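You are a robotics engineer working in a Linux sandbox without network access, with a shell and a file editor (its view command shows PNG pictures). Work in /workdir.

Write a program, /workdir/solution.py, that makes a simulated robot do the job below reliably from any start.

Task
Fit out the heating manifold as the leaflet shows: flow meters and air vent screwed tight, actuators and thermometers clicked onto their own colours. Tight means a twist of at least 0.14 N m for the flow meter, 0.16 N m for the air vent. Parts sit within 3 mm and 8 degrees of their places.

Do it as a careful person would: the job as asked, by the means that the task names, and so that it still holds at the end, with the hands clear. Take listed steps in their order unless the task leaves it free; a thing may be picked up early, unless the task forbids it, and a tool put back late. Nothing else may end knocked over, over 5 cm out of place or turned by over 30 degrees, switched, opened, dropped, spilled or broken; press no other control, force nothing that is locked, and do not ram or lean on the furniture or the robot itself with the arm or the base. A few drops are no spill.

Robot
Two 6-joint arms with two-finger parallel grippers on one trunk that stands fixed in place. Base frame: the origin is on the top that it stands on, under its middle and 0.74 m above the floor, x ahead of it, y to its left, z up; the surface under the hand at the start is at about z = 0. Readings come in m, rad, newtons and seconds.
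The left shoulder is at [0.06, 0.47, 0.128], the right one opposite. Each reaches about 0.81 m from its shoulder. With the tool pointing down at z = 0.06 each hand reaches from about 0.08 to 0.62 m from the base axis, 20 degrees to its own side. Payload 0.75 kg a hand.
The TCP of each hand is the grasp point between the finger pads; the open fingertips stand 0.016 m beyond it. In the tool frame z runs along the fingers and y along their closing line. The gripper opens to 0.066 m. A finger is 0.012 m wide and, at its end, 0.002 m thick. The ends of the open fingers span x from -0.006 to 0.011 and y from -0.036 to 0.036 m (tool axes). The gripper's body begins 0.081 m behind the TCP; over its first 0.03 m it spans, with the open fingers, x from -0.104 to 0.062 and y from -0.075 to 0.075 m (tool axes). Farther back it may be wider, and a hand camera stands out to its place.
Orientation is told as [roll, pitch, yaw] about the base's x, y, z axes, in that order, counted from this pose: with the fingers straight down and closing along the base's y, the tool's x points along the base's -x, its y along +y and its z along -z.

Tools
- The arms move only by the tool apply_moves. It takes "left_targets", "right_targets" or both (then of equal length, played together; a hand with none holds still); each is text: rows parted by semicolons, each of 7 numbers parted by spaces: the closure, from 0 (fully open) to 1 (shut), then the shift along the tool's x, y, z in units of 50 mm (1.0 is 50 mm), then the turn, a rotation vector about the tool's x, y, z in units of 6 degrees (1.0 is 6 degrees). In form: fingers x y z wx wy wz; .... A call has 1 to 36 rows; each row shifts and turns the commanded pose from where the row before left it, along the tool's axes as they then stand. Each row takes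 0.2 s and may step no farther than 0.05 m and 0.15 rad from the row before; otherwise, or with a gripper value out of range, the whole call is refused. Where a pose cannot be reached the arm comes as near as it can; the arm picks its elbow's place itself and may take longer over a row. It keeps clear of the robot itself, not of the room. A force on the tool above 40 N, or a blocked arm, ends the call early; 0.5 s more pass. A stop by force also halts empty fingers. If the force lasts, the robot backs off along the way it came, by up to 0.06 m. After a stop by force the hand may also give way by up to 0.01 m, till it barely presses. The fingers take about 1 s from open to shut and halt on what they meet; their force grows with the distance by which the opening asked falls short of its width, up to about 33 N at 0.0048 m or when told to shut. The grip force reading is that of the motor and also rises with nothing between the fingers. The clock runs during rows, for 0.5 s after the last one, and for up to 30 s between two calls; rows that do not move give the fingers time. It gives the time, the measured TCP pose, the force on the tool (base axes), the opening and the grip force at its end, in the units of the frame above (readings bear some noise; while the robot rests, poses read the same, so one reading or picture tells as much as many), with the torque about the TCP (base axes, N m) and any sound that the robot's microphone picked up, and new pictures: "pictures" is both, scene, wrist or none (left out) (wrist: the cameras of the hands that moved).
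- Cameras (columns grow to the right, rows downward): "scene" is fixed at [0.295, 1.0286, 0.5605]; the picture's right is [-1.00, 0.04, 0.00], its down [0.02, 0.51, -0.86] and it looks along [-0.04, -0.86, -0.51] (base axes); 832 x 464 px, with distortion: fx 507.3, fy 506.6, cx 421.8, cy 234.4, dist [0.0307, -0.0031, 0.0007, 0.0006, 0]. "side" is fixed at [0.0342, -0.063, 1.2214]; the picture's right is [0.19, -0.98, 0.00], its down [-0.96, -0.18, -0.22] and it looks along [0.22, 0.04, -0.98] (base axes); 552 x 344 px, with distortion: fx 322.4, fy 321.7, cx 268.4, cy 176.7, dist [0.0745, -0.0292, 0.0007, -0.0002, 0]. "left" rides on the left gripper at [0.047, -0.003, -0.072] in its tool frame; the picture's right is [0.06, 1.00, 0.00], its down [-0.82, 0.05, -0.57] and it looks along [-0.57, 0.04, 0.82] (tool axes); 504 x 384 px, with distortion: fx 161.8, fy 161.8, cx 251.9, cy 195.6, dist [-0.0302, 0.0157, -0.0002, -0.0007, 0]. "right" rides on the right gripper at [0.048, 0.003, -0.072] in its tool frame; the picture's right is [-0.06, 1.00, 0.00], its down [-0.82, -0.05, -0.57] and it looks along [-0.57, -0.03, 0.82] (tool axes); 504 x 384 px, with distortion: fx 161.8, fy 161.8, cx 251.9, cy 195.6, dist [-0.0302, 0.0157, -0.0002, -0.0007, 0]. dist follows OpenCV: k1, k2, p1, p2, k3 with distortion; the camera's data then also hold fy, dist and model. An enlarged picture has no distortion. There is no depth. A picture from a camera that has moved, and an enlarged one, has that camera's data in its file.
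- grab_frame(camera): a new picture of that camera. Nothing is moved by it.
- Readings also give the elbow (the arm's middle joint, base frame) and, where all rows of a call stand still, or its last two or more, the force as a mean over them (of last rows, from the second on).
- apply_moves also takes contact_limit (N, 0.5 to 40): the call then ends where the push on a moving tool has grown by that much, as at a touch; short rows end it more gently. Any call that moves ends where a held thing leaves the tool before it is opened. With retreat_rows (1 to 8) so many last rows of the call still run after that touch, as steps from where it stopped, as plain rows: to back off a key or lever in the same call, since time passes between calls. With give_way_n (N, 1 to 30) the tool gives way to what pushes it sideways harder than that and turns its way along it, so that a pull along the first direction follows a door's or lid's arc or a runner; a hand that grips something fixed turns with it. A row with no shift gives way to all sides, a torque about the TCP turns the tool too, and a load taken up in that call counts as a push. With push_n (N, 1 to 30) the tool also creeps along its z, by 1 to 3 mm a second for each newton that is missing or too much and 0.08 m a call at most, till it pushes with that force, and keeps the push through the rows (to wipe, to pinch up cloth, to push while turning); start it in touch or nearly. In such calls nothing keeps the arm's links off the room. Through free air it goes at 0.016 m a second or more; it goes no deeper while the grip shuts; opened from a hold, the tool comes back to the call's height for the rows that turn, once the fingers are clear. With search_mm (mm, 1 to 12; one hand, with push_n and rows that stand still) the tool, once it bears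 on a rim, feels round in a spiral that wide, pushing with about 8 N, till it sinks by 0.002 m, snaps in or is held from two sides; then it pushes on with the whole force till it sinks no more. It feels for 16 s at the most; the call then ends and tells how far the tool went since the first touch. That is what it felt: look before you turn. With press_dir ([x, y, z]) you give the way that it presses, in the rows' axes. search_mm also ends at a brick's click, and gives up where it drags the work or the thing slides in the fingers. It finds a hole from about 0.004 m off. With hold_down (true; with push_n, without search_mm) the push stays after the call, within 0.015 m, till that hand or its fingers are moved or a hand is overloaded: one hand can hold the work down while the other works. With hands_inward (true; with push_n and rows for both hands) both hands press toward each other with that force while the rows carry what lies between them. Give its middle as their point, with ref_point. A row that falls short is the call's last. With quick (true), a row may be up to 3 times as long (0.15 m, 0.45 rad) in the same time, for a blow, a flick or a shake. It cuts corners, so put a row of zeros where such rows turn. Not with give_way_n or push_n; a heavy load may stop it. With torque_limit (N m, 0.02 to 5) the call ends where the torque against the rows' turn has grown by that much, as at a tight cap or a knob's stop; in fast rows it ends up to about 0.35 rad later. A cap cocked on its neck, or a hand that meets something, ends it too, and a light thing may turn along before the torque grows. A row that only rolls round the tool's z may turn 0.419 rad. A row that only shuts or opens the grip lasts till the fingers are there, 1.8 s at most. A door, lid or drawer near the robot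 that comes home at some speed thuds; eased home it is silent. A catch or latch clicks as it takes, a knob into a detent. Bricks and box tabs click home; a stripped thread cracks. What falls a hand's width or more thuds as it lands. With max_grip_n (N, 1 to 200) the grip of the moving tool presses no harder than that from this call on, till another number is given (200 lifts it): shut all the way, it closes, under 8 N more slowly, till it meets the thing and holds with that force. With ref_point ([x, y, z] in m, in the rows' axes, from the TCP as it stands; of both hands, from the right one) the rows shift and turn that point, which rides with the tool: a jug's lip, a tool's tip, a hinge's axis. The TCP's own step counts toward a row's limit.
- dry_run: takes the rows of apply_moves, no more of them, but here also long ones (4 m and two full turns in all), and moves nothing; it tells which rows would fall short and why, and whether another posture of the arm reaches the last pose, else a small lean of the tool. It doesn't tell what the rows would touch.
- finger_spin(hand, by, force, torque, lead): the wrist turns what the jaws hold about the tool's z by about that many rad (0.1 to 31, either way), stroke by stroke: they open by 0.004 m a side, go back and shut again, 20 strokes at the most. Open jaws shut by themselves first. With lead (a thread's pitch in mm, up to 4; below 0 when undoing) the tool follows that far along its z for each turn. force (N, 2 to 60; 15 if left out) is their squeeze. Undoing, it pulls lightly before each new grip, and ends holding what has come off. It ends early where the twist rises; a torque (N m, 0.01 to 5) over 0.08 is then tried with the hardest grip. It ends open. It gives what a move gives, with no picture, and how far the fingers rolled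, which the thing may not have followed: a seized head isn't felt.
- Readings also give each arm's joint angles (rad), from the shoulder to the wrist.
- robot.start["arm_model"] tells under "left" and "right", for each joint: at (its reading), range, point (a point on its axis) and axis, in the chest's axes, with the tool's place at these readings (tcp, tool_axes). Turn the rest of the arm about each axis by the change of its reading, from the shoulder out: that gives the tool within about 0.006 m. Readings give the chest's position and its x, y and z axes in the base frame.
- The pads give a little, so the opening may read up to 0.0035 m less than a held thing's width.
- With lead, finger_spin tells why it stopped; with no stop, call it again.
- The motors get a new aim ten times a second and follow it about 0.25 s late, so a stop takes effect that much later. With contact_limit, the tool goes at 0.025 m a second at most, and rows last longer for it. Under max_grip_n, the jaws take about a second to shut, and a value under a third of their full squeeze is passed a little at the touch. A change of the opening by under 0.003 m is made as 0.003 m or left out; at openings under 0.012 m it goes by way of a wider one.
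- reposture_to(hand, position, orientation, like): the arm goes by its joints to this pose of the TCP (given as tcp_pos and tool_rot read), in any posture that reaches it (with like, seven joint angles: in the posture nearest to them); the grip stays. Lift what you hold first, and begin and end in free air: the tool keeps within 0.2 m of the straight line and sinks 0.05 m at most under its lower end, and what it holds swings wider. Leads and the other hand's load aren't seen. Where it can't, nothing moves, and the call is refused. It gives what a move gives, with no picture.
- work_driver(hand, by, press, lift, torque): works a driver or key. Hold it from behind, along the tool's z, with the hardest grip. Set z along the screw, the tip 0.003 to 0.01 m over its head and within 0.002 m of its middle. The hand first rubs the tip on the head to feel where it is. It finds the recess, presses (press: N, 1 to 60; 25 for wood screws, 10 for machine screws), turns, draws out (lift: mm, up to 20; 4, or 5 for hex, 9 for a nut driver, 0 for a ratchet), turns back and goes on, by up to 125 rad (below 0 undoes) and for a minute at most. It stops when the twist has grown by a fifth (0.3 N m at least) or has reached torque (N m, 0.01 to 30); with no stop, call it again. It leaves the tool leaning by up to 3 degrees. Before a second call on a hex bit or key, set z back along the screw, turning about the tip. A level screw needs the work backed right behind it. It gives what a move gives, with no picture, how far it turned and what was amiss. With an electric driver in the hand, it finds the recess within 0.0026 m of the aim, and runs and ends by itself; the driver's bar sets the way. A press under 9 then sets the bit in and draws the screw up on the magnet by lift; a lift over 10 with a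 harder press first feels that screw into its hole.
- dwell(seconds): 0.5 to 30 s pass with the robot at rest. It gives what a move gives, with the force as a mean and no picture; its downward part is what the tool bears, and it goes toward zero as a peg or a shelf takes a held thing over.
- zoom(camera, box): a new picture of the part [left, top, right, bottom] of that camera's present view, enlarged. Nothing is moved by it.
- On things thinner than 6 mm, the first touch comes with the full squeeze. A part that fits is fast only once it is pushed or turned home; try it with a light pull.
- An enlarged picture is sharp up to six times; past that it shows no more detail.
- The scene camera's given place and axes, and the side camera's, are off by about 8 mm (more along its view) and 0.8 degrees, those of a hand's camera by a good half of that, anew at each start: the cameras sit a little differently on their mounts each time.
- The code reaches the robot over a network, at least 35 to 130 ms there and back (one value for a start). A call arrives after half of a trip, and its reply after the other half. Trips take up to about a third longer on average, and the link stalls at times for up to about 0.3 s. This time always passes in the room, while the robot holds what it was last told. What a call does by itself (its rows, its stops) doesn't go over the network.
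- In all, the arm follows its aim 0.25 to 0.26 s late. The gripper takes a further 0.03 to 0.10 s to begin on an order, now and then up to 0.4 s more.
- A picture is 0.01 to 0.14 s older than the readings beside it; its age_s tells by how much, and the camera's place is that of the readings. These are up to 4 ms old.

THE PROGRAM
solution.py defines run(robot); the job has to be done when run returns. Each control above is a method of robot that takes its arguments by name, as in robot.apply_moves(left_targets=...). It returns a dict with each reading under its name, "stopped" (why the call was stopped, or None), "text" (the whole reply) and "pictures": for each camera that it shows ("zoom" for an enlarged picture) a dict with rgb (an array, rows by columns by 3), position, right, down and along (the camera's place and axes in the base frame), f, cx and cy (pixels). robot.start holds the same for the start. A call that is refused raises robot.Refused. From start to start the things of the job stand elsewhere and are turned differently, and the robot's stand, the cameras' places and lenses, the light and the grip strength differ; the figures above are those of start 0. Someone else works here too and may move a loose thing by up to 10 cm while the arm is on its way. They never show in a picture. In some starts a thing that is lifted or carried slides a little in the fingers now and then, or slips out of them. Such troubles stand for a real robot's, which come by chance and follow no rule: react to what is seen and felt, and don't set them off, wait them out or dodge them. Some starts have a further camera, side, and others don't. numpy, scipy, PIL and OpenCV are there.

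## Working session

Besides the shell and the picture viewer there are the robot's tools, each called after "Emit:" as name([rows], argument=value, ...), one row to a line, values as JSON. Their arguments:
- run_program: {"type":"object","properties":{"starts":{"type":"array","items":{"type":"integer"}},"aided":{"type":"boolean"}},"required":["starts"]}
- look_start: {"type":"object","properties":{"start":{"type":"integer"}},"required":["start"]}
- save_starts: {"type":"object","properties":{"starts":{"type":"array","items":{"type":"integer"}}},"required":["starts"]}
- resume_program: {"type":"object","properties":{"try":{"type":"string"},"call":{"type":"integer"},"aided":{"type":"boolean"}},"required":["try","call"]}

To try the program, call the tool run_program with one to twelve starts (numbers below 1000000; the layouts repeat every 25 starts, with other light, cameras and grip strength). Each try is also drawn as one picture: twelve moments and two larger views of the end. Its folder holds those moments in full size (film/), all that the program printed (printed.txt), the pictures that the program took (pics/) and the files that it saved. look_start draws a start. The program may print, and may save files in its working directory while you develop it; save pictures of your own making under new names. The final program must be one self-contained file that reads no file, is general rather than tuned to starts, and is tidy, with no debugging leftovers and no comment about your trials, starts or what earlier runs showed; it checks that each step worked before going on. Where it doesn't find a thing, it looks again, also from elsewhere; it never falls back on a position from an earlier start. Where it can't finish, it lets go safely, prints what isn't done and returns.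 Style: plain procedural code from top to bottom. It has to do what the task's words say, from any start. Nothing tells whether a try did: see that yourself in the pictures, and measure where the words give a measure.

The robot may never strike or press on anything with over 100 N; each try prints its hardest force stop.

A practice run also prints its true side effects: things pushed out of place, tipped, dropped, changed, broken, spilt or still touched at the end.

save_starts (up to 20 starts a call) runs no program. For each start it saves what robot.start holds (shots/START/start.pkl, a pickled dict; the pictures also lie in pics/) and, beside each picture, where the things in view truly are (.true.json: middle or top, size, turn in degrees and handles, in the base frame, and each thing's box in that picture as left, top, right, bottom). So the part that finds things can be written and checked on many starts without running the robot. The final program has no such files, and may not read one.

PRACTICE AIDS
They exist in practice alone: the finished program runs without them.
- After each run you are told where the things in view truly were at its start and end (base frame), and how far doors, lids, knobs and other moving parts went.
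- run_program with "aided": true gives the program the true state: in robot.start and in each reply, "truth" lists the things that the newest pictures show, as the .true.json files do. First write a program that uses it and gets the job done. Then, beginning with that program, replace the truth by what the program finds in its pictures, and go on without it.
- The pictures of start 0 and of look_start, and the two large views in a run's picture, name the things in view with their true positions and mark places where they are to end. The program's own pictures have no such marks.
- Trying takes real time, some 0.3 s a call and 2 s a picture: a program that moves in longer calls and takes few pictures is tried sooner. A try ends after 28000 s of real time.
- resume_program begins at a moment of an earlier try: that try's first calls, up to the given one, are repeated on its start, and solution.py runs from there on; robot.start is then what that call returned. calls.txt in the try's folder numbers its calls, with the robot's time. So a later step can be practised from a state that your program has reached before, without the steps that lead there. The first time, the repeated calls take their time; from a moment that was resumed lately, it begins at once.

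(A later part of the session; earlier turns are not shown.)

View /tmp/a.png

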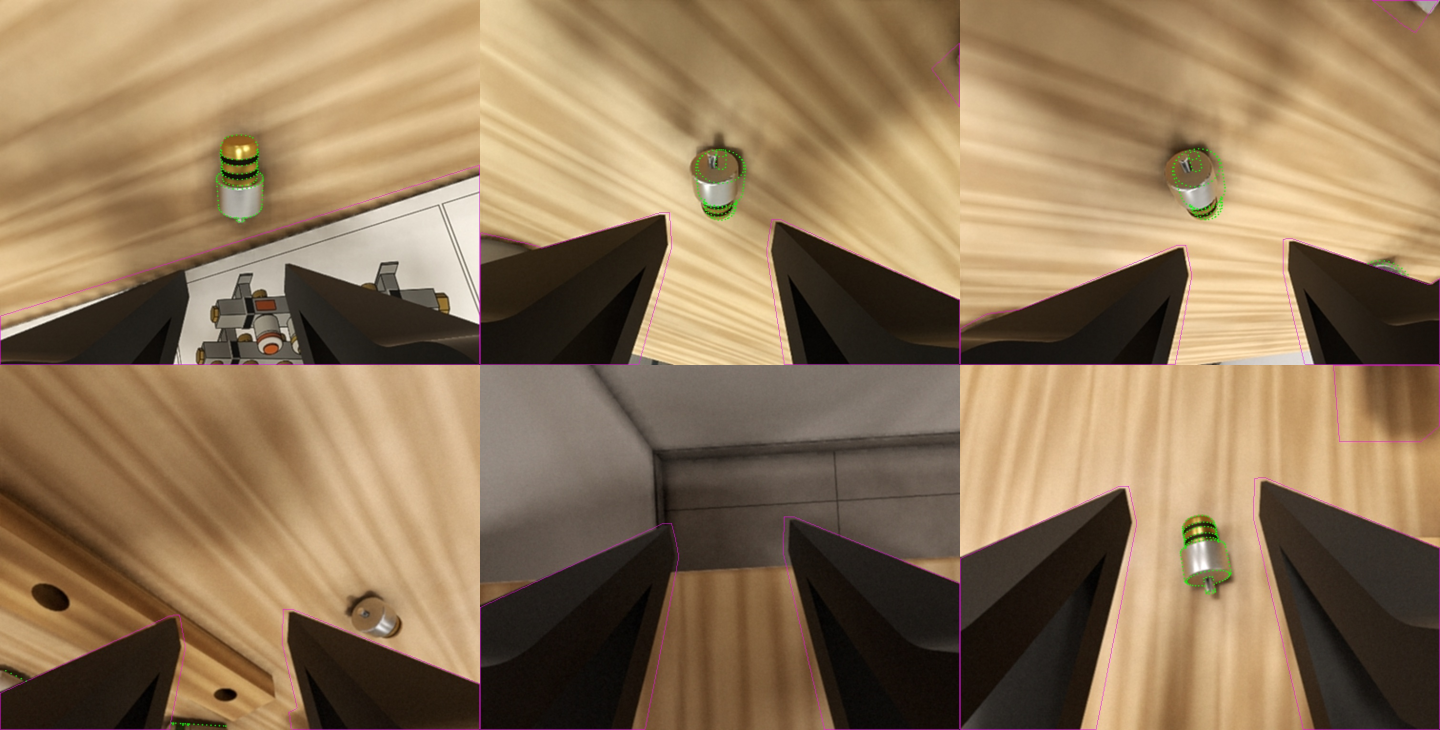

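```bash
cd /workdir && wc -l src/*.py solution.py && cat src/a_head.py src/b_geom.py
```

```text
   126 src/a_head.py
   279 src/b_geom.py
   180 src/c_move.py
   251 src/d_see.py
   129 src/e_calib.py
   254 src/f_find.py
   176 src/g_plan.py
   198 src/h_handle.py
   240 src/i_mount.py
   174 src/j_job.py
  2062 solution.py
  4069 total
"""Fits out the heating manifold as its leaflet shows.

Each arm first calibrates itself on the manifold's ports with its hand camera. The loose parts are found by their
colours and measured by fitting their outlines. Every part is then picked, measured in the fingers, set on its
place, screwed tight or clicked home, and checked. Lengths are in metres unless a table says millimetres.
"""
import cv2
import numpy as np
from scipy.ndimage import grey_dilation
from scipy.optimize import least_squares, linear_sum_assignment
from scipy.spatial.transform import Rotation

# ---------------------------------------------------------------- the robot

SHOULDERS = {"left": np.array([.06, .47, .128]), "right": np.array([.06, -.47, .128])}
UPPER_ARM, UPPER_BEND, FOREARM, HAND_LENGTH = .30585, .19595, .3, .1997
JOINT_LOW = np.array([-2.3, -1.7, .15, -2.4, .25, -2.95])
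JOINT_HIGH = np.array([2.3, 1.2, 2.95, 2.4, 2.14, 2.95])
JOINT_PLAY = np.array([2.5, 12.5, 5.5, 1.5, 2, 1]) / 1000
JOINT_STIFFNESS = np.array([75, 350, 270, 55, 100, 40])
LEFT_SIGNS = np.array([-1, 1, 1, -1, 1, -1])
PARKED = np.array([0, -.5, 1.65, 0, 1.9, 0])
FULL_GAP = .066
FINGERTIP, HAND_CAMERA = np.array([0, 0, .0155]), np.array([.047, 0, -.072])
# Expected errors: joint readings (6), camera place and turn on the hand (3 + 3), arm base place and turn (3 + 3).
ERROR_SPREAD = np.array([30, 15, 15, 60, 40, 70, 5, 5, 7, 8, 8, 8, 2, 2, 2, 7, 7, 1]) / 1000
# Cross-sections of a finger in tool axes, mm: z, x from, x to, inner and outer y counted from the opening.
FINGER = np.array([[15.5, -2.5, 8, 0, 1.5], [0, -9.5, 10.5, 1.5, 9], [-35, -25.5, 18, 5, 24], [-52, -33, 27, 7, 26.5],
                   [-72, -26, 21, 8, 26]]) / 1000
# Balls round the gripper's body and its two camera stalks in tool axes, mm: x, y, z, radius.
HAND_BALLS = np.array([[x, y, -95, 22] for x in (-14, 8) for y in (-56, -28, 0, 28, 56)]
                      + [[50, 0, -83, 16], [30, 0, -100, 17], [-50, 0, -115, 20], [0, 0, -140, 42], [0, 0, -190, 42]]
                      + [[-85, y, z, 21] for y in (-12, 12) for z in (-102, -120)]) / 1000

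# ---------------------------------------------------------------- the things

ACTUATOR_COLOURS = ("blue", "green", "yellow", "orange")
PORT_LEVEL = .092


def actuator_profile(colour):
    return [(15.8, 0, "white"), (19.55, 0, "white"), (19.55, 36.9, colour), (19.55, 45, "white"), (19.55, 47.8, "white"),
            (15.4, 51.9, "white"), (11.6, 51.9, colour), (11.6, 54.7, colour), (0, 54.7, ""), (0, 30, "grey"), (15.8, 30, "grey")]


def thermometer_profile(colour):
    return [(0, 0, "steel"), (3.3, 0, "steel"), (4.25, 1.45, "steel"), (4.25, 14.1, colour), (17.5, 14.1, colour),
            (18.35, 14.95, colour), (18.35, 27.1, colour), (16.7, 28.3, colour), (15.5, 28.3, "white"), (0, 28.3, "")]


def boss_profile(inner, outer, colour):
    return [(inner, -16, ""), (outer, -16, colour), (outer, 0, colour), (inner, 0, "brass")]


# Every thing is a solid of revolution, mm: radius, height, and the look of the face that starts at this corner.
PROFILES = {
    "flow meter": [(0, 0, "brass"), (5.7, 0, "brass"), (6.95, 1.85, "brass"), (6.95, 9.05, "black"), (7.25, 9.25, "black"),
                   (7.25, 10.9, "black"), (6.9, 11.1, "brass"), (6.9, 13, "brass"), (11.5, 13, "brass"),
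                   (12.7, 14.2, "brass"), (12.7, 25.9, "brass"), (11.5, 27.05, "brass"), (7, 27.05, "glass"),
                   (7, 66, "glass"), (4.9, 69.2, "glass"), (0, 69.2, "")],
    "collar": [(8, 0, "red"), (13.3, 0, "red"), (14.1, .8, "red"), (14.1, 12.35, "red"), (13.3, 13.15, "red"),
               (8, 13.15, "red"), (7.6, 12.75, "red"), (7.6, .4, "red")],
    "air vent": [(0, 0, "brass"), (3.7, 0, "brass"), (4.9, 1.85, "brass"), (4.9, 13, "brass"), (8.95, 13, "brass"),
                 (8.95, 17, "brass"), (14.95, 21.05, "brass"), (14.95, 54, "brass"), (16, 54, "brass"), (16, 59.65, "brass"),
                 (4.8, 59.65, "black"), (4.8, 67.4, "black"), (4.1, 68.1, "black"), (0, 68.1, "")],
    "valve insert": [(0, 0, "brass"), (5.85, 0, "brass"), (7, 1.8, "brass"), (7, 3.85, "black"), (7.25, 4.05, "black"),
                     (7.25, 5.75, "black"), (7, 5.95, "brass"), (7, 8.85, "black"), (7.25, 9.05, "black"),
                     (7.25, 10.7, "black"), (7, 10.9, "brass"), (7, 13.35, "steel"), (9.55, 13.35, "steel"),
                     (9.55, 25.3, "steel"), (8.9, 26.05, "grey"), (1.9, 26.05, "steel"), (1.9, 31.9, "steel"), (0, 31.9, "")],
    **{f"{colour} actuator": actuator_profile(colour) for colour in ACTUATOR_COLOURS},
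    **{f"{colour} thermometer": thermometer_profile(colour) for colour in ("red", "blue")},
    "meter port": boss_profile(7.3, 13, "brass"),
    "vent port": boss_profile(5.3, 11, "brass"),
    **{f"{colour} port": boss_profile(4.9, 11, colour) for colour in ("red", "blue")},
    "seat": [(7.3, -16, ""), (17, -16, "ring"), (17, -13.3, "ring"), (14, -13.3, "brass"), (14, 0, "brass"), (7.3, 0, "brass")],
}
PROFILES["collared meter"] = (PROFILES["flow meter"][:12] + [(r, z + 27.1, "red") for r, z, _ in PROFILES["collar"][1:6]]
                              + [(7, 40.25, "glass")] + PROFILES["flow meter"][13:])
# Thin dark lines round a part, mm: radius, height.
LINES = {**{name: [(6.9, height) for height in (43.4, 49.4, 55.4, 61.4)] for name in ("flow meter", "collared meter")},
         **{f"{colour} actuator": [(19.6, 32.7)] for colour in ACTUATOR_COLOURS}}
# The tops of the ports from the manifold's middle, mm.
PORTS = ([("meter port", 55, y) for y in (82.5, 27.5, -27.5, -82.5)] + [("seat", -55, y) for y in (82.5, 27.5, -27.5, -82.5)]
         + [("vent port", 55, -140.5), ("red port", 55, 137.5), ("blue port", -55, 137.5)])
# The two wooden racks beside the manifold, mm: where to look for them from its middle, their half sizes, their holes.
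RACKS = [((0, 330), (60, 109), [(-28, y) for y in (81, 27, -27, -81)] + [(32, y) for y in (66, 0, -66)]),
         ((-40, -335), (21, 109), [(0, y) for y in (81, 27, -27, -81)])]
RACK_HEIGHT = .021
# How the axis of a loose part may lean from upright, degrees.
RESTS = {"meter": (98, 70), "collar": (0, 90), "vent": (88,), "insert": (0, 78, 90), "actuator": (90, 0, 180),
         "thermometer": (0, 45, 90, 25, 180)}
# Where the fingers may hold a part, mm: width, height, and how good that is.
HOLDS = {"meter": [(25, 20.6, 0), (14, 40, -.5), (14, 50, -.7)], "collar": [(28, 7, 0), (28, 9.5, -.2)],
         "vent": [(30, 32, 0), (30, 42, 0)], "insert": [(19, 20, 0), (19, 23, -.2)],
         "actuator": [(39, 22, 0), (39, 34, 0)], "thermometer": [(36.6, 21, 0), (36.6, 24, -.2)]}
# For each kind of part: the level of its foot over the port's top when it is home; how far above home it is clear of its
# place, meets it, and has surely entered; and the fingertips' height on it and their opening when they work it from above.
MOUNTS = {"meter": dict(level=-.0125, clear=.0125, meets=.0125, entered=.009, touch=.0165, gap=.033),
          "collar": dict(level=.0146, clear=.0422, meets=.0422, entered=.037, touch=.0131, gap=.019),
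          "vent": dict(level=-.0125, clear=.0125, meets=.0125, entered=.009, touch=.032, gap=.041),
          "insert": dict(level=-.0133, clear=.0133, meets=.0133, entered=.0108, touch=.026, gap=.01),
          "actuator": dict(level=-.0116, clear=.03, meets=.0116, entered=.0075, touch=.0547, gap=.008),
          "thermometer": dict(level=-.0131, clear=.0131, meets=.0131, entered=.0095, touch=.0283, gap=.008)}
THREAD_PITCH = .0015
TIGHT = {"meter": .14, "vent": .16}
SCREWED, CLICKED, PLUGS = ("meter", "vent"), ("actuator", "thermometer"), ("meter", "vent", "insert", "thermometer")
# The leaflet's steps: which part goes on which port. The actuators' seats are read from the coloured rings.
STEPS = ([("flow meter", port) for port in range(4)] + [("collar", port) for port in range(4)] + [("air vent", 8)]
         + [("valve insert", port) for port in range(4, 8)] + [("actuator", port) for port in range(4, 8)]
         + [("red thermometer", 9), ("blue thermometer", 10)])
KIT = [name for name, _ in STEPS if name != "actuator"] + [f"{colour} actuator" for colour in ACTUATOR_COLOURS]
# Colours relative to the table's wood: log red/green, log green/blue, log green, and the spread of each.
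TONES = {
    "wood": [(0, 0, 0, .03, .04, .1), (.07, .08, -.27, .04, .05, .15), (.14, .15, -.7, .06, .08, .3), (-.05, -.08, .16, .03, .04, .08)],
    "brass": [(.15, .58, -.46, .12, .2, .35), (-.04, .25, .1, .08, .17, .22)],
    "white": [(-.16, -.28, .3, .045, .06, .17), (-.1, -.2, 0, .05, .06, .22)],
    "grey": [(-.14, -.26, .05, .045, .06, .3), (-.09, -.18, -.4, .05, .06, .35)],
    "glass": [(-.1, -.17, -.1, .055, .07, .22), (0, -.11, -.41, .1, .08, .22)],
    "black": [(.25, .3, -1.45, .15, .22, .4), (0, 0, -1.3, .1, .17, .45)],
    "red": [(1, 0, -1.6, .27, .2, .5), (.72, -.16, -.8, .22, .11, .3), (.4, -.2, -.4, .15, .08, .25)],
    "blue": [(-.55, -.72, -.56, .14, .1, .35), (-.28, -.5, -.4, .12, .1, .4)],
    "green": [(-.67, .2, -.28, .17, .13, .35), (-.4, 0, -.15, .14, .11, .3)],
    "yellow": [(.02, .66, -.15, .07, .22, .25), (-.08, .4, .2, .05, .22, .15)],
    "orange": [(.4, .46, -.48, .09, .16, .25), (.22, .2, -.13, .09, .2, .2)],
}

# ---------------------------------------------------------------- geometry

UP = np.array([0., 0, 1])
TOOL_DOWN = np.diag([-1., 1, -1])


class Trouble(Exception):
    """A step did not work out."""


def norm(v):
    return np.linalg.norm(v, axis=-1)


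def unit(v):
    return v / np.maximum(norm(v), 1e-12)[..., None]


def turn(vector):
    """Rotation matrices of rotation vectors."""
    vector = np.asarray(vector, float)
    return Rotation.from_rotvec(vector.reshape(-1, 3)).as_matrix().reshape(vector.shape[:-1] + (3, 3))


def turn_of(R):
    """Rotation vectors of rotation matrices."""
    return Rotation.from_matrix(R.reshape(-1, 3, 3)).as_rotvec().reshape(R.shape[:-1])


def about(axis, angle):
    """Rotation matrices about the x, y or z axis (0, 1, 2)."""
    i, j = (axis + 1) % 3, (axis + 2) % 3
    R = np.zeros(np.shape(angle) + (3, 3))
    R[..., axis, axis] = 1
    R[..., i, i] = R[..., j, j] = np.cos(angle)
    R[..., j, i] = np.sin(angle)
    R[..., i, j] = -R[..., j, i]
    return R


def back(R):
    return np.swapaxes(R, -1, -2)


def apply(R, v):
    return (R @ np.asarray(v)[..., None])[..., 0]


def frame_of(axis):
    """Axes whose z is the given one and whose y is level."""
    heading = np.arctan2(axis[1], axis[0])
    y = np.array([-np.sin(heading), np.cos(heading), 0])
    return np.column_stack([np.cross(y, axis), y, axis])


def angle_between(a, b):
    return np.arccos(np.clip((unit(a) * unit(b)).sum(-1), -1, 1))


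def grid(*values):
    """All combinations of the values, one flat array for each."""
    return [a.ravel() for a in np.meshgrid(*values, indexing="ij")]


def make_shape(name):
    """What seeing and planning need to know of a profile."""
    corners = np.array([corner[:2] for corner in PROFILES[name]], float) / 1000
    looks = [corner[2] for corner in PROFILES[name]]
    steps = np.roll(corners, -1, 0) - corners
    normals = unit(np.column_stack([steps[:, 1], -steps[:, 0]]))
    low, high = corners[:, 1].min(), corners[:, 1].max()
    opaque = np.zeros((int((high - low) * 4000) + 9, 100), np.uint8)
    cv2.fillPoly(opaque, [np.round((corners - [0, low]) * 4000 + [0, 4]).astype(np.int32)], 1)
    opaque = cv2.erode(opaque, np.ones((5, 5), np.uint8))
    if "glass" in looks:
        opaque[int((corners[looks.index("glass"), 1] - low) * 4000) + 4:] = 0
    skin = []
    for corner, step, normal, look in zip(corners, steps, normals, looks):
        rings = round(norm(step) / .0025 + .3) if look else 0
        for r, z in corner + np.outer((np.arange(rings) + .5) / max(rings, 1), step):
            count = max(4, round(2 * np.pi * r / .0025))
            for a in (np.arange(count) + z * 618 % 1) * 2 * np.pi / count:
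                skin.append(([r * np.cos(a), r * np.sin(a), z], [normal[0] * np.cos(a), normal[0] * np.sin(a), normal[1]],
                             2 * np.pi * r / count * norm(step) / rings, look))
    hull = corners[cv2.convexHull(np.float32(corners * 1000), returnPoints=False)[:, 0]]
    drums = []
    for (r, z), (dr, dz) in zip(corners, steps):
        radius = max(r, r + dr)
        if dz > 0 and drums and abs(drums[-1][0] - radius) < .0025:
            drums[-1] = (max(drums[-1][0], radius), drums[-1][1], z + dz)
        elif dz > 0:
            drums.append((radius, z, z + dz))
    return dict(corners=corners, looks=looks, steps=steps, normals=normals, low=low, high=high, radius=corners[:, 0].max(),
                opaque=opaque > 0, lines=np.reshape(LINES.get(name, []), (-1, 2)) / 1000, drums=drums,
                skin=[np.array(column) for column in zip(*skin)],
                hull=np.array([[r * np.cos(a), r * np.sin(a), z] for r, z in hull for a in np.arange(12) * np.pi / 6]))


SHAPES = {name: make_shape(name) for name in PROFILES}


def solid(name, foot, axis=UP):
    """A thing of this name whose profile starts at foot and runs along axis."""
    return dict(name=name, foot=np.array(foot, float), axis=np.array(axis, float))


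def middle(thing):
    shape = SHAPES[thing["name"]]
    return thing["foot"] + thing["axis"] * (shape["low"] + shape["high"]) / 2


def moved(thing, p, R):
    """The thing as it lies in the outer axes, where its own axes lie at p, R."""
    return dict(thing, foot=p + R @ thing["foot"], axis=R @ thing["axis"])


def raised(thing, height):
    return dict(thing, foot=thing["foot"] + UP * height)


def seen_from(thing, p, R):
    """The thing as it lies in the axes p, R."""
    return moved(thing, -R.T @ p, R.T)


def kind_of(thing):
    return thing["name"].split()[-1]


def resting(name, lean, heading, spot):
    """The part on the table with its middle over the spot."""
    shape, axis = SHAPES[name], about(2, heading) @ about(1, lean) @ UP
    return solid(name, [*(spot[:2] - axis[:2] * shape["high"] / 2), (shape["corners"] @ [np.sin(lean), -np.cos(lean)]).max()], axis)


def hull_of(thing):
    return thing["foot"] + SHAPES[thing["name"]]["hull"] @ frame_of(thing["axis"]).T


def ports_at(p, R):
    return [moved(solid(name, [x / 1000, y / 1000, 0]), p, R) for name, x, y in PORTS]


# ---------------------------------------------------------------- the arm's model

def forward(q):
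    """Elbow, wrist and TCP from the shoulder, and the tool's axes, at these joint angles."""
    waist = about(2, q[..., 0])
    forearm = waist @ about(1, q[..., 1] + q[..., 2])
    R = forearm @ about(2, q[..., 3]) @ about(1, q[..., 4]) @ about(2, q[..., 5])
    elbow = (waist @ about(1, q[..., 1] + UPPER_BEND))[..., 2] * UPPER_ARM
    wrist = elbow + forearm[..., 2] * FOREARM
    return elbow, wrist, wrist + R[..., 2] * HAND_LENGTH, R


def inverse(p, R):
    """The joint angles for a TCP given from the shoulder; NaN where it is out of reach."""
    wrist = p - R[..., 2] * HAND_LENGTH
    waist = np.arctan2(wrist[..., 1], wrist[..., 0])
    cosine = (norm(wrist) ** 2 - UPPER_ARM ** 2 - FOREARM ** 2) / (2 * UPPER_ARM * FOREARM)
    bend = np.arccos(np.where(abs(cosine) < 1, cosine, np.nan))
    upper = np.arctan2(norm(wrist[..., :2]), wrist[..., 2]) - np.arctan2(FOREARM * np.sin(bend), UPPER_ARM + FOREARM * np.cos(bend))
    M = back(about(2, waist) @ about(1, upper + bend)) @ R
    return np.stack([waist, upper - UPPER_BEND, bend + UPPER_BEND, np.arctan2(M[..., 1, 2], M[..., 0, 2]),
                     np.arccos(np.clip(M[..., 2, 2], -1, 1)), np.arctan2(M[..., 2, 1], -M[..., 2, 0])], -1)


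def tool_pose(arm, q=None, errors=None):
    """Where the tool truly is when the joints read q."""
    errors = arm["errors"] if errors is None else errors
    p, R = forward((arm["q"] if q is None else q) + errors[:6])[2:]
    base = turn(errors[15:])
    return SHOULDERS[arm["side"]] + errors[12:15] + p @ base.T, base @ R


def camera_pose(arm, q=None, errors=None):
    errors = arm["errors"] if errors is None else errors
    p, R = tool_pose(arm, q, errors)
    return p + apply(R, arm["mount"][0] + errors[6:9]), R @ turn(errors[9:12]) @ arm["mount"][1]


def joints_for(arm, p, R):
    """The joint readings at which the tool truly is at p, R."""
    errors = arm["errors"]
    base = turn(errors[15:])
    return inverse((p - SHOULDERS[arm["side"]] - errors[12:15]) @ base, base.T @ R) - errors[:6]


def joint_margin(q):
    """How far the joints are from their limits; below zero where they are out of range."""
    margins = np.minimum(q - JOINT_LOW, JOINT_HIGH - q)
    return np.nan_to_num(np.minimum(margins.min(-1), q[..., 2] - UPPER_BEND - .25), nan=-1)


# ---------------------------------------------------------------- keeping clear

def box(centre, half, R=np.eye(3)):
    return dict(centre=np.array(centre, float), half=np.array(half, float), R=R)


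def drum(foot, axis, radius, low, high):
    return dict(centre=foot + axis * (low + high) / 2, half=np.array([radius, (high - low) / 2]), R=frame_of(axis))


def drums_of(things):
    return [drum(thing["foot"], thing["axis"], *size) for thing in things for size in SHAPES[thing["name"]]["drums"]]


def distance_to(body, points):
    local = abs((points - body["centre"]) @ body["R"])
    if len(body["half"]) == 2:
        local = np.stack([np.hypot(local[..., 0], local[..., 1]), local[..., 2]], -1)
    local -= body["half"]
    return norm(np.maximum(local, 0)) + np.minimum(local.max(-1), 0)


def finger_points(gap, heights):
    """Points round both fingers at these heights along the tool: finger, point, xyz."""
    points = []
    for z in heights:
        x0, x1, y0, y1 = (np.interp(-z, -FINGER[:, 0], FINGER[:, k]) for k in range(1, 5))
        points += [[x, gap / 2 + y, z] for x in np.linspace(x0, x1, 3 if z > -.01 else 4) for y in (y0, y1)]
    return np.array([points, np.multiply(points, [1, -1, 1])])


def hand_balls(gap, held=None):
    """Balls (x, y, z, radius) in tool axes that stand for the hand and what it holds."""
    points = finger_points(gap, [.0155, .008, 0, -.011, -.023, -.036, -.052]).reshape(-1, 3)
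    if held:
        points = np.vstack([points, hull_of(held)[::2]])
    return np.vstack([np.column_stack([points, np.zeros(len(points))]), HAND_BALLS])


def clearance(arm, q, balls, bodies, enough=.03):
    """For each row of joint readings, how far arm and hand stay from the table and the bodies."""
    p, R = tool_pose(arm, q)
    elbow, wrist = (SHOULDERS[arm["side"]] + point for point in forward(q)[:2])
    forearm = elbow[:, None] + (wrist - elbow)[:, None] * np.linspace(0, .85, 6)[:, None]
    points = np.concatenate([p[:, None] + balls[:, :3] @ back(R), forearm], 1)
    radii = np.append(balls[:, 3], np.full(6, .04))
    least = np.minimum((points[..., 2] - radii).min(1) + .004, enough)
    for body in bodies:
        near = distance_to(body, p - R[..., 2] * .06) < .13 + enough
        near |= distance_to(body, forearm).min(1) < .1
        if near.any():
            least[near] = np.minimum(least[near], (distance_to(body, points[near]) - radii).min(1) + body.get("slack", 0))
    return least


def leaflet_body(foot, heading, half_width):
    """The board that leans back from this foot, with the stand behind it."""
    R = about(2, heading) @ about(1, .58)
    return box(foot + R @ [.1, 0, .155], [.1, half_width, .155], R)


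def fixed_bodies(job):
    """The robot's own stand, the leaflet and the manifold."""
    bodies = [drum(np.zeros(3), UP, .056, 0, .09), drum(np.zeros(3), UP, .035, 0, .2), job["leaflet"]]
    for shoulder in SHOULDERS.values():
        foot = shoulder * [1, 1, 0]
        bodies += [drum(foot, UP, .11, 0, .022), drum(foot, UP, .065, 0, .17), box(foot + [-.13, 0, .03], [.08, .06, .035])]
    if job["manifold"]:
        p, R = job["manifold"]
        for x in (-.055, .055):
            bodies.append(box(p + R @ [x, 0, -.054], [.019, .18, .038], R))
        for y in (-.11, .11):
            bodies.append(box(p + R @ [0, y, -.089], [.095, .01, .004], R))
        bodies += drums_of(ports_at(p, R))
    return bodies


def obstacles(job, but=()):
    """All that the arm has to keep clear of. Until the table is surveyed, anything may lie on it."""
    parts = [part for part in job["parts"] if not any(part is other for other in but)]
    guards = [drum(shoulder * [1, 1, 0], UP, *size) for shoulder in SHOULDERS.values() for size in ((.102, 0, .07), (.109, .07, .16))]
    unknown = [] if job["surveyed"] else [box([.3, 0, 0], [.5, .9, .095])]
    return fixed_bodies(job) + list(job["racks"].values()) + guards + drums_of(parts) + unknown
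```

```bash
cd /workdir && cat src/c_move.py
```

```text
# ---------------------------------------------------------------- moving

def clicked(reply):
    return any(line.startswith("heard") and ("snap" in line or "click" in line) for line in reply.get("text", "").splitlines())


def take_readings(arm, reply):
    """Notes the arm's state from a reply. Unless it presses, the motors' aim is within the joints' play."""
    side = arm["side"]
    R = Rotation.from_euler("xyz", reply[side + "_tool_rot"]).as_matrix() @ TOOL_DOWN
    q = inverse(np.array(reply[side + "_tcp_pos"]) - SHOULDERS[side], R)
    read = np.delete(reply[side + "_joint angles"], 2) * (LEFT_SIGNS if side == "left" else 1)
    arm["q"] = q if abs(q - read).max() < .02 else read
    arm["gap"] = reply[side + "_finger_gap"]
    arm["reply"] = reply
    arm["clicks"] += clicked(reply)
    if reply.get("stopped") or arm["aim"] is None:
        arm["aim"] = arm["q"]
    elif not arm["pressing"]:
        arm["aim"] = np.clip(arm["aim"], arm["q"] - JOINT_PLAY, arm["q"] + JOINT_PLAY)
    return reply


def make_arm(robot, side):
    """An arm with its camera as it is told to be mounted."""
    arm = dict(robot=robot, side=side, errors=np.zeros(18), sightings=[], shunned=[], closure=0., held=None, aim=None,
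               pressing=False, clicks=0)
    take_readings(arm, robot.start)
    picture = robot.start["pictures"].get(side) or robot.grab_frame(camera=side)["pictures"][side]
    p, R = tool_pose(arm)
    axes = Rotation.from_matrix(np.column_stack([picture["right"], picture["down"], picture["along"]])).as_matrix()
    arm["mount"] = R.T @ (picture["position"] - p), R.T @ axes
    arm["lens"] = dict(f=picture["f"], centre=np.array([picture["cx"], picture["cy"]]), size=np.array(picture["rgb"].shape[1::-1]))
    return arm


def send(arm, steps, **options):
    """Plays rows of shift and turn in tool axes, at the present closure."""
    rows = np.column_stack([np.full(len(steps), arm["closure"]), steps / np.repeat([.05, np.radians(6)], 3)])
    for first in range(0, len(rows), 36):
        text = "; ".join(" ".join(f"{value:.5f}" for value in row) for row in rows[first:first + 36])
        reply = arm["robot"].apply_moves(**{arm["side"] + "_targets": text}, **options)
        if reply["stopped"]:
            break
    return take_readings(arm, reply)


def steer(arm, aims, pace=1., rest=2, **options):
    """Takes the motors' aim through these joint readings."""
    steps = []
    for a, b in zip([arm["aim"], *aims], aims):
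        for count in range(1, 200):
            p, R = forward(np.linspace(a, b, count + 1))[2:]
            leg = np.hstack([apply(back(R[:-1]), p[1:] - p[:-1]), turn_of(back(R[:-1]) @ R[1:])])
            if norm(leg[:, :3]).max() < .045 * pace and norm(leg[:, 3:]).max() < .14 * pace:
                break
        steps += list(leg)
    arm["aim"] = aims[-1]
    return send(arm, np.vstack([steps, np.zeros((rest, 6))]), **options)


def follow(arm, path, **options):
    """Moves freely through these joint readings, leading each joint by its play."""
    start = arm["q"]
    legs = np.diff([start, *path], axis=0)
    leads = np.clip(legs / .0015, -1, 1) * JOINT_PLAY
    arm["pressing"] = False
    reply = steer(arm, path + leads, **options)
    if not reply["stopped"]:
        dragged = ((arm["q"] - start) * np.sign(legs[-1]) > .002) | (abs(legs[-1]) > .03)
        arm["aim"] = np.where(dragged, arm["q"] + leads[-1], arm["aim"])
    return reply


def press(arm, q, point, forces, pace=.1):
    """Aims beyond the joint readings q, so that this point of the tool presses with these forces in turn."""
    p, R = tool_pose(arm, q + np.vstack([np.zeros(6), np.eye(6) * 1e-6]))
    spots = p + R @ point
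    levers = (spots[1:] - spots[0]) / 1e-6
    arm["pressing"] = True
    return steer(arm, q + np.reshape(forces, (-1, 3)) @ levers.T / JOINT_STIFFNESS, pace)


def ease(arm):
    """Stops pressing."""
    steer(arm, [arm["q"]], pace=.3, rest=1)
    arm["pressing"] = False


def line_to(arm, p, R, start=None):
    """Joint readings along the straight line of the TCP to p, R."""
    p0, R0 = tool_pose(arm, start)
    spin = turn_of(R @ R0.T)
    shares = np.linspace(0, 1, 2 + int(norm(p - p0) / .012 + norm(spin) / .12))[1:, None]
    return joints_for(arm, p0 + shares * (p - p0), turn(shares * spin) @ R0)


def slide(arm, p, R, **options):
    """Moves the tool straight to p, R."""
    path = line_to(arm, p, R)
    if joint_margin(path).min() < -.06 or abs(np.diff([arm["q"], *path], axis=0)).max() > .6:
        raise Trouble("a straight move is out of reach")
    return follow(arm, path, **options)


def closure_for(gap):
    return float(np.clip(1 - gap / FULL_GAP, 0, 1))


def set_fingers(arm, gap):
    arm["closure"] = closure_for(gap)
    return send(arm, np.zeros((3, 6)))


def risen(arm, q, height):
    """Joint readings with the TCP raised to this height, the tool leaning outward where it has to."""
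    p, R = tool_pose(arm, q)
    outward = unit((p - SHOULDERS[arm["side"]]) * [1, 1, 0])
    lean, inward = grid(np.arange(0, 1.3, .1), [0, .04, .08, .14])
    ways = joints_for(arm, np.append(p[:2], max(p[2], height)) - inward[:, None] * outward, turn(lean[:, None] * np.cross(outward, UP)) @ R)
    cost = lean + inward * 8 + 9 * (joint_margin(ways) < 0) + 9 * (np.nan_to_num(abs(ways - q).max(1), nan=9) > 1.5)
    return ways[cost.argmin()] if cost.min() < 9 else q


def leeway(arm, way, balls, bodies):
    """By how much a way through these joint readings has more room than wanted. Near its ends less will do."""
    samples = np.vstack([np.linspace(a, b, 2 + int((abs(b - a) * [25, 25, 25, 10, 10, 6]).max())) for a, b in zip(way, way[1:])])
    room = clearance(arm, samples, balls, bodies)
    from_ends = np.array([abs(samples - end).max(1) for end in (way[0], way[-1])]).T
    return (room - np.minimum((room[[0, -1]] - .003 + from_ends * .06).min(1), .025)).min()


def find_way(job, arm, goal):
    """A way to the goal that keeps clear of everything known, and its leeway. Where no plain way does, the best is bent at random."""
    bodies, balls = obstacles(job), hand_balls(max(arm["gap"], FULL_GAP * (1 - arm["closure"])), arm["held"])
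    plain, chance = [(0, 0), (.13, 0), (.2, 0), (.27, 0), (.33, 0), (.27, .5), (.33, 1)], np.random.default_rng(0)
    best, most = None, -np.inf
    for k in range(200):
        if k < len(plain):
            height, home = plain[k]
            first, last = risen(arm, arm["q"], height), risen(arm, goal, height)
            between = (first + last) / 2
            between[1:5] += home * (PARKED - between)[1:5]
            way = np.array([arm["q"], first, between, last, goal])
        else:
            way, bent = best.copy(), chance.random(3) < .5
            way[1:4][bent] = np.clip(way[1:4][bent] + chance.normal(0, .1, 6), JOINT_LOW + .03, JOINT_HIGH - .03)
        spare = leeway(arm, way, balls, bodies) if k < len(plain) or joint_margin(way[1:4]).min() > -.06 else -1
        if spare > most:
            best, most = way, spare
        if most >= (0 if k < len(plain) - 1 else -.005):
            break
    return best, most


def travel(job, arm, goal, rest=2):
    """Takes the arm to these joint readings, slowly if the way is tight."""
    if joint_margin(goal) < -.06:
        raise Trouble("a pose is out of reach")
    way, spare = find_way(job, arm, goal)
    if spare < -.018:
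        arm["shunned"].append(goal)
        raise Trouble("no clear way")
    path = [b for a, b in zip(way, way[1:]) if abs(b - a).max() > 1e-4] or [goal]
    reply = follow(arm, path, pace=.4 if spare < -.005 else .7 if arm["held"] else 1, rest=rest)
    if reply["stopped"]:
        arm["shunned"].append(goal)
        raise Trouble(f"the arm was stopped on its way: {reply['stopped']}")
    if abs(arm["q"] - goal).max() > .03:
        follow(arm, [goal], rest=rest)


def take_turn(job, arm):
    """Parks the other arm, so that this one has the table to itself."""
    job["busy"] = arm["side"]
    for other in job["arms"]:
        if other is not arm and abs(other["q"] - PARKED).max() > .1:
            travel(job, other, PARKED, rest=0)
```

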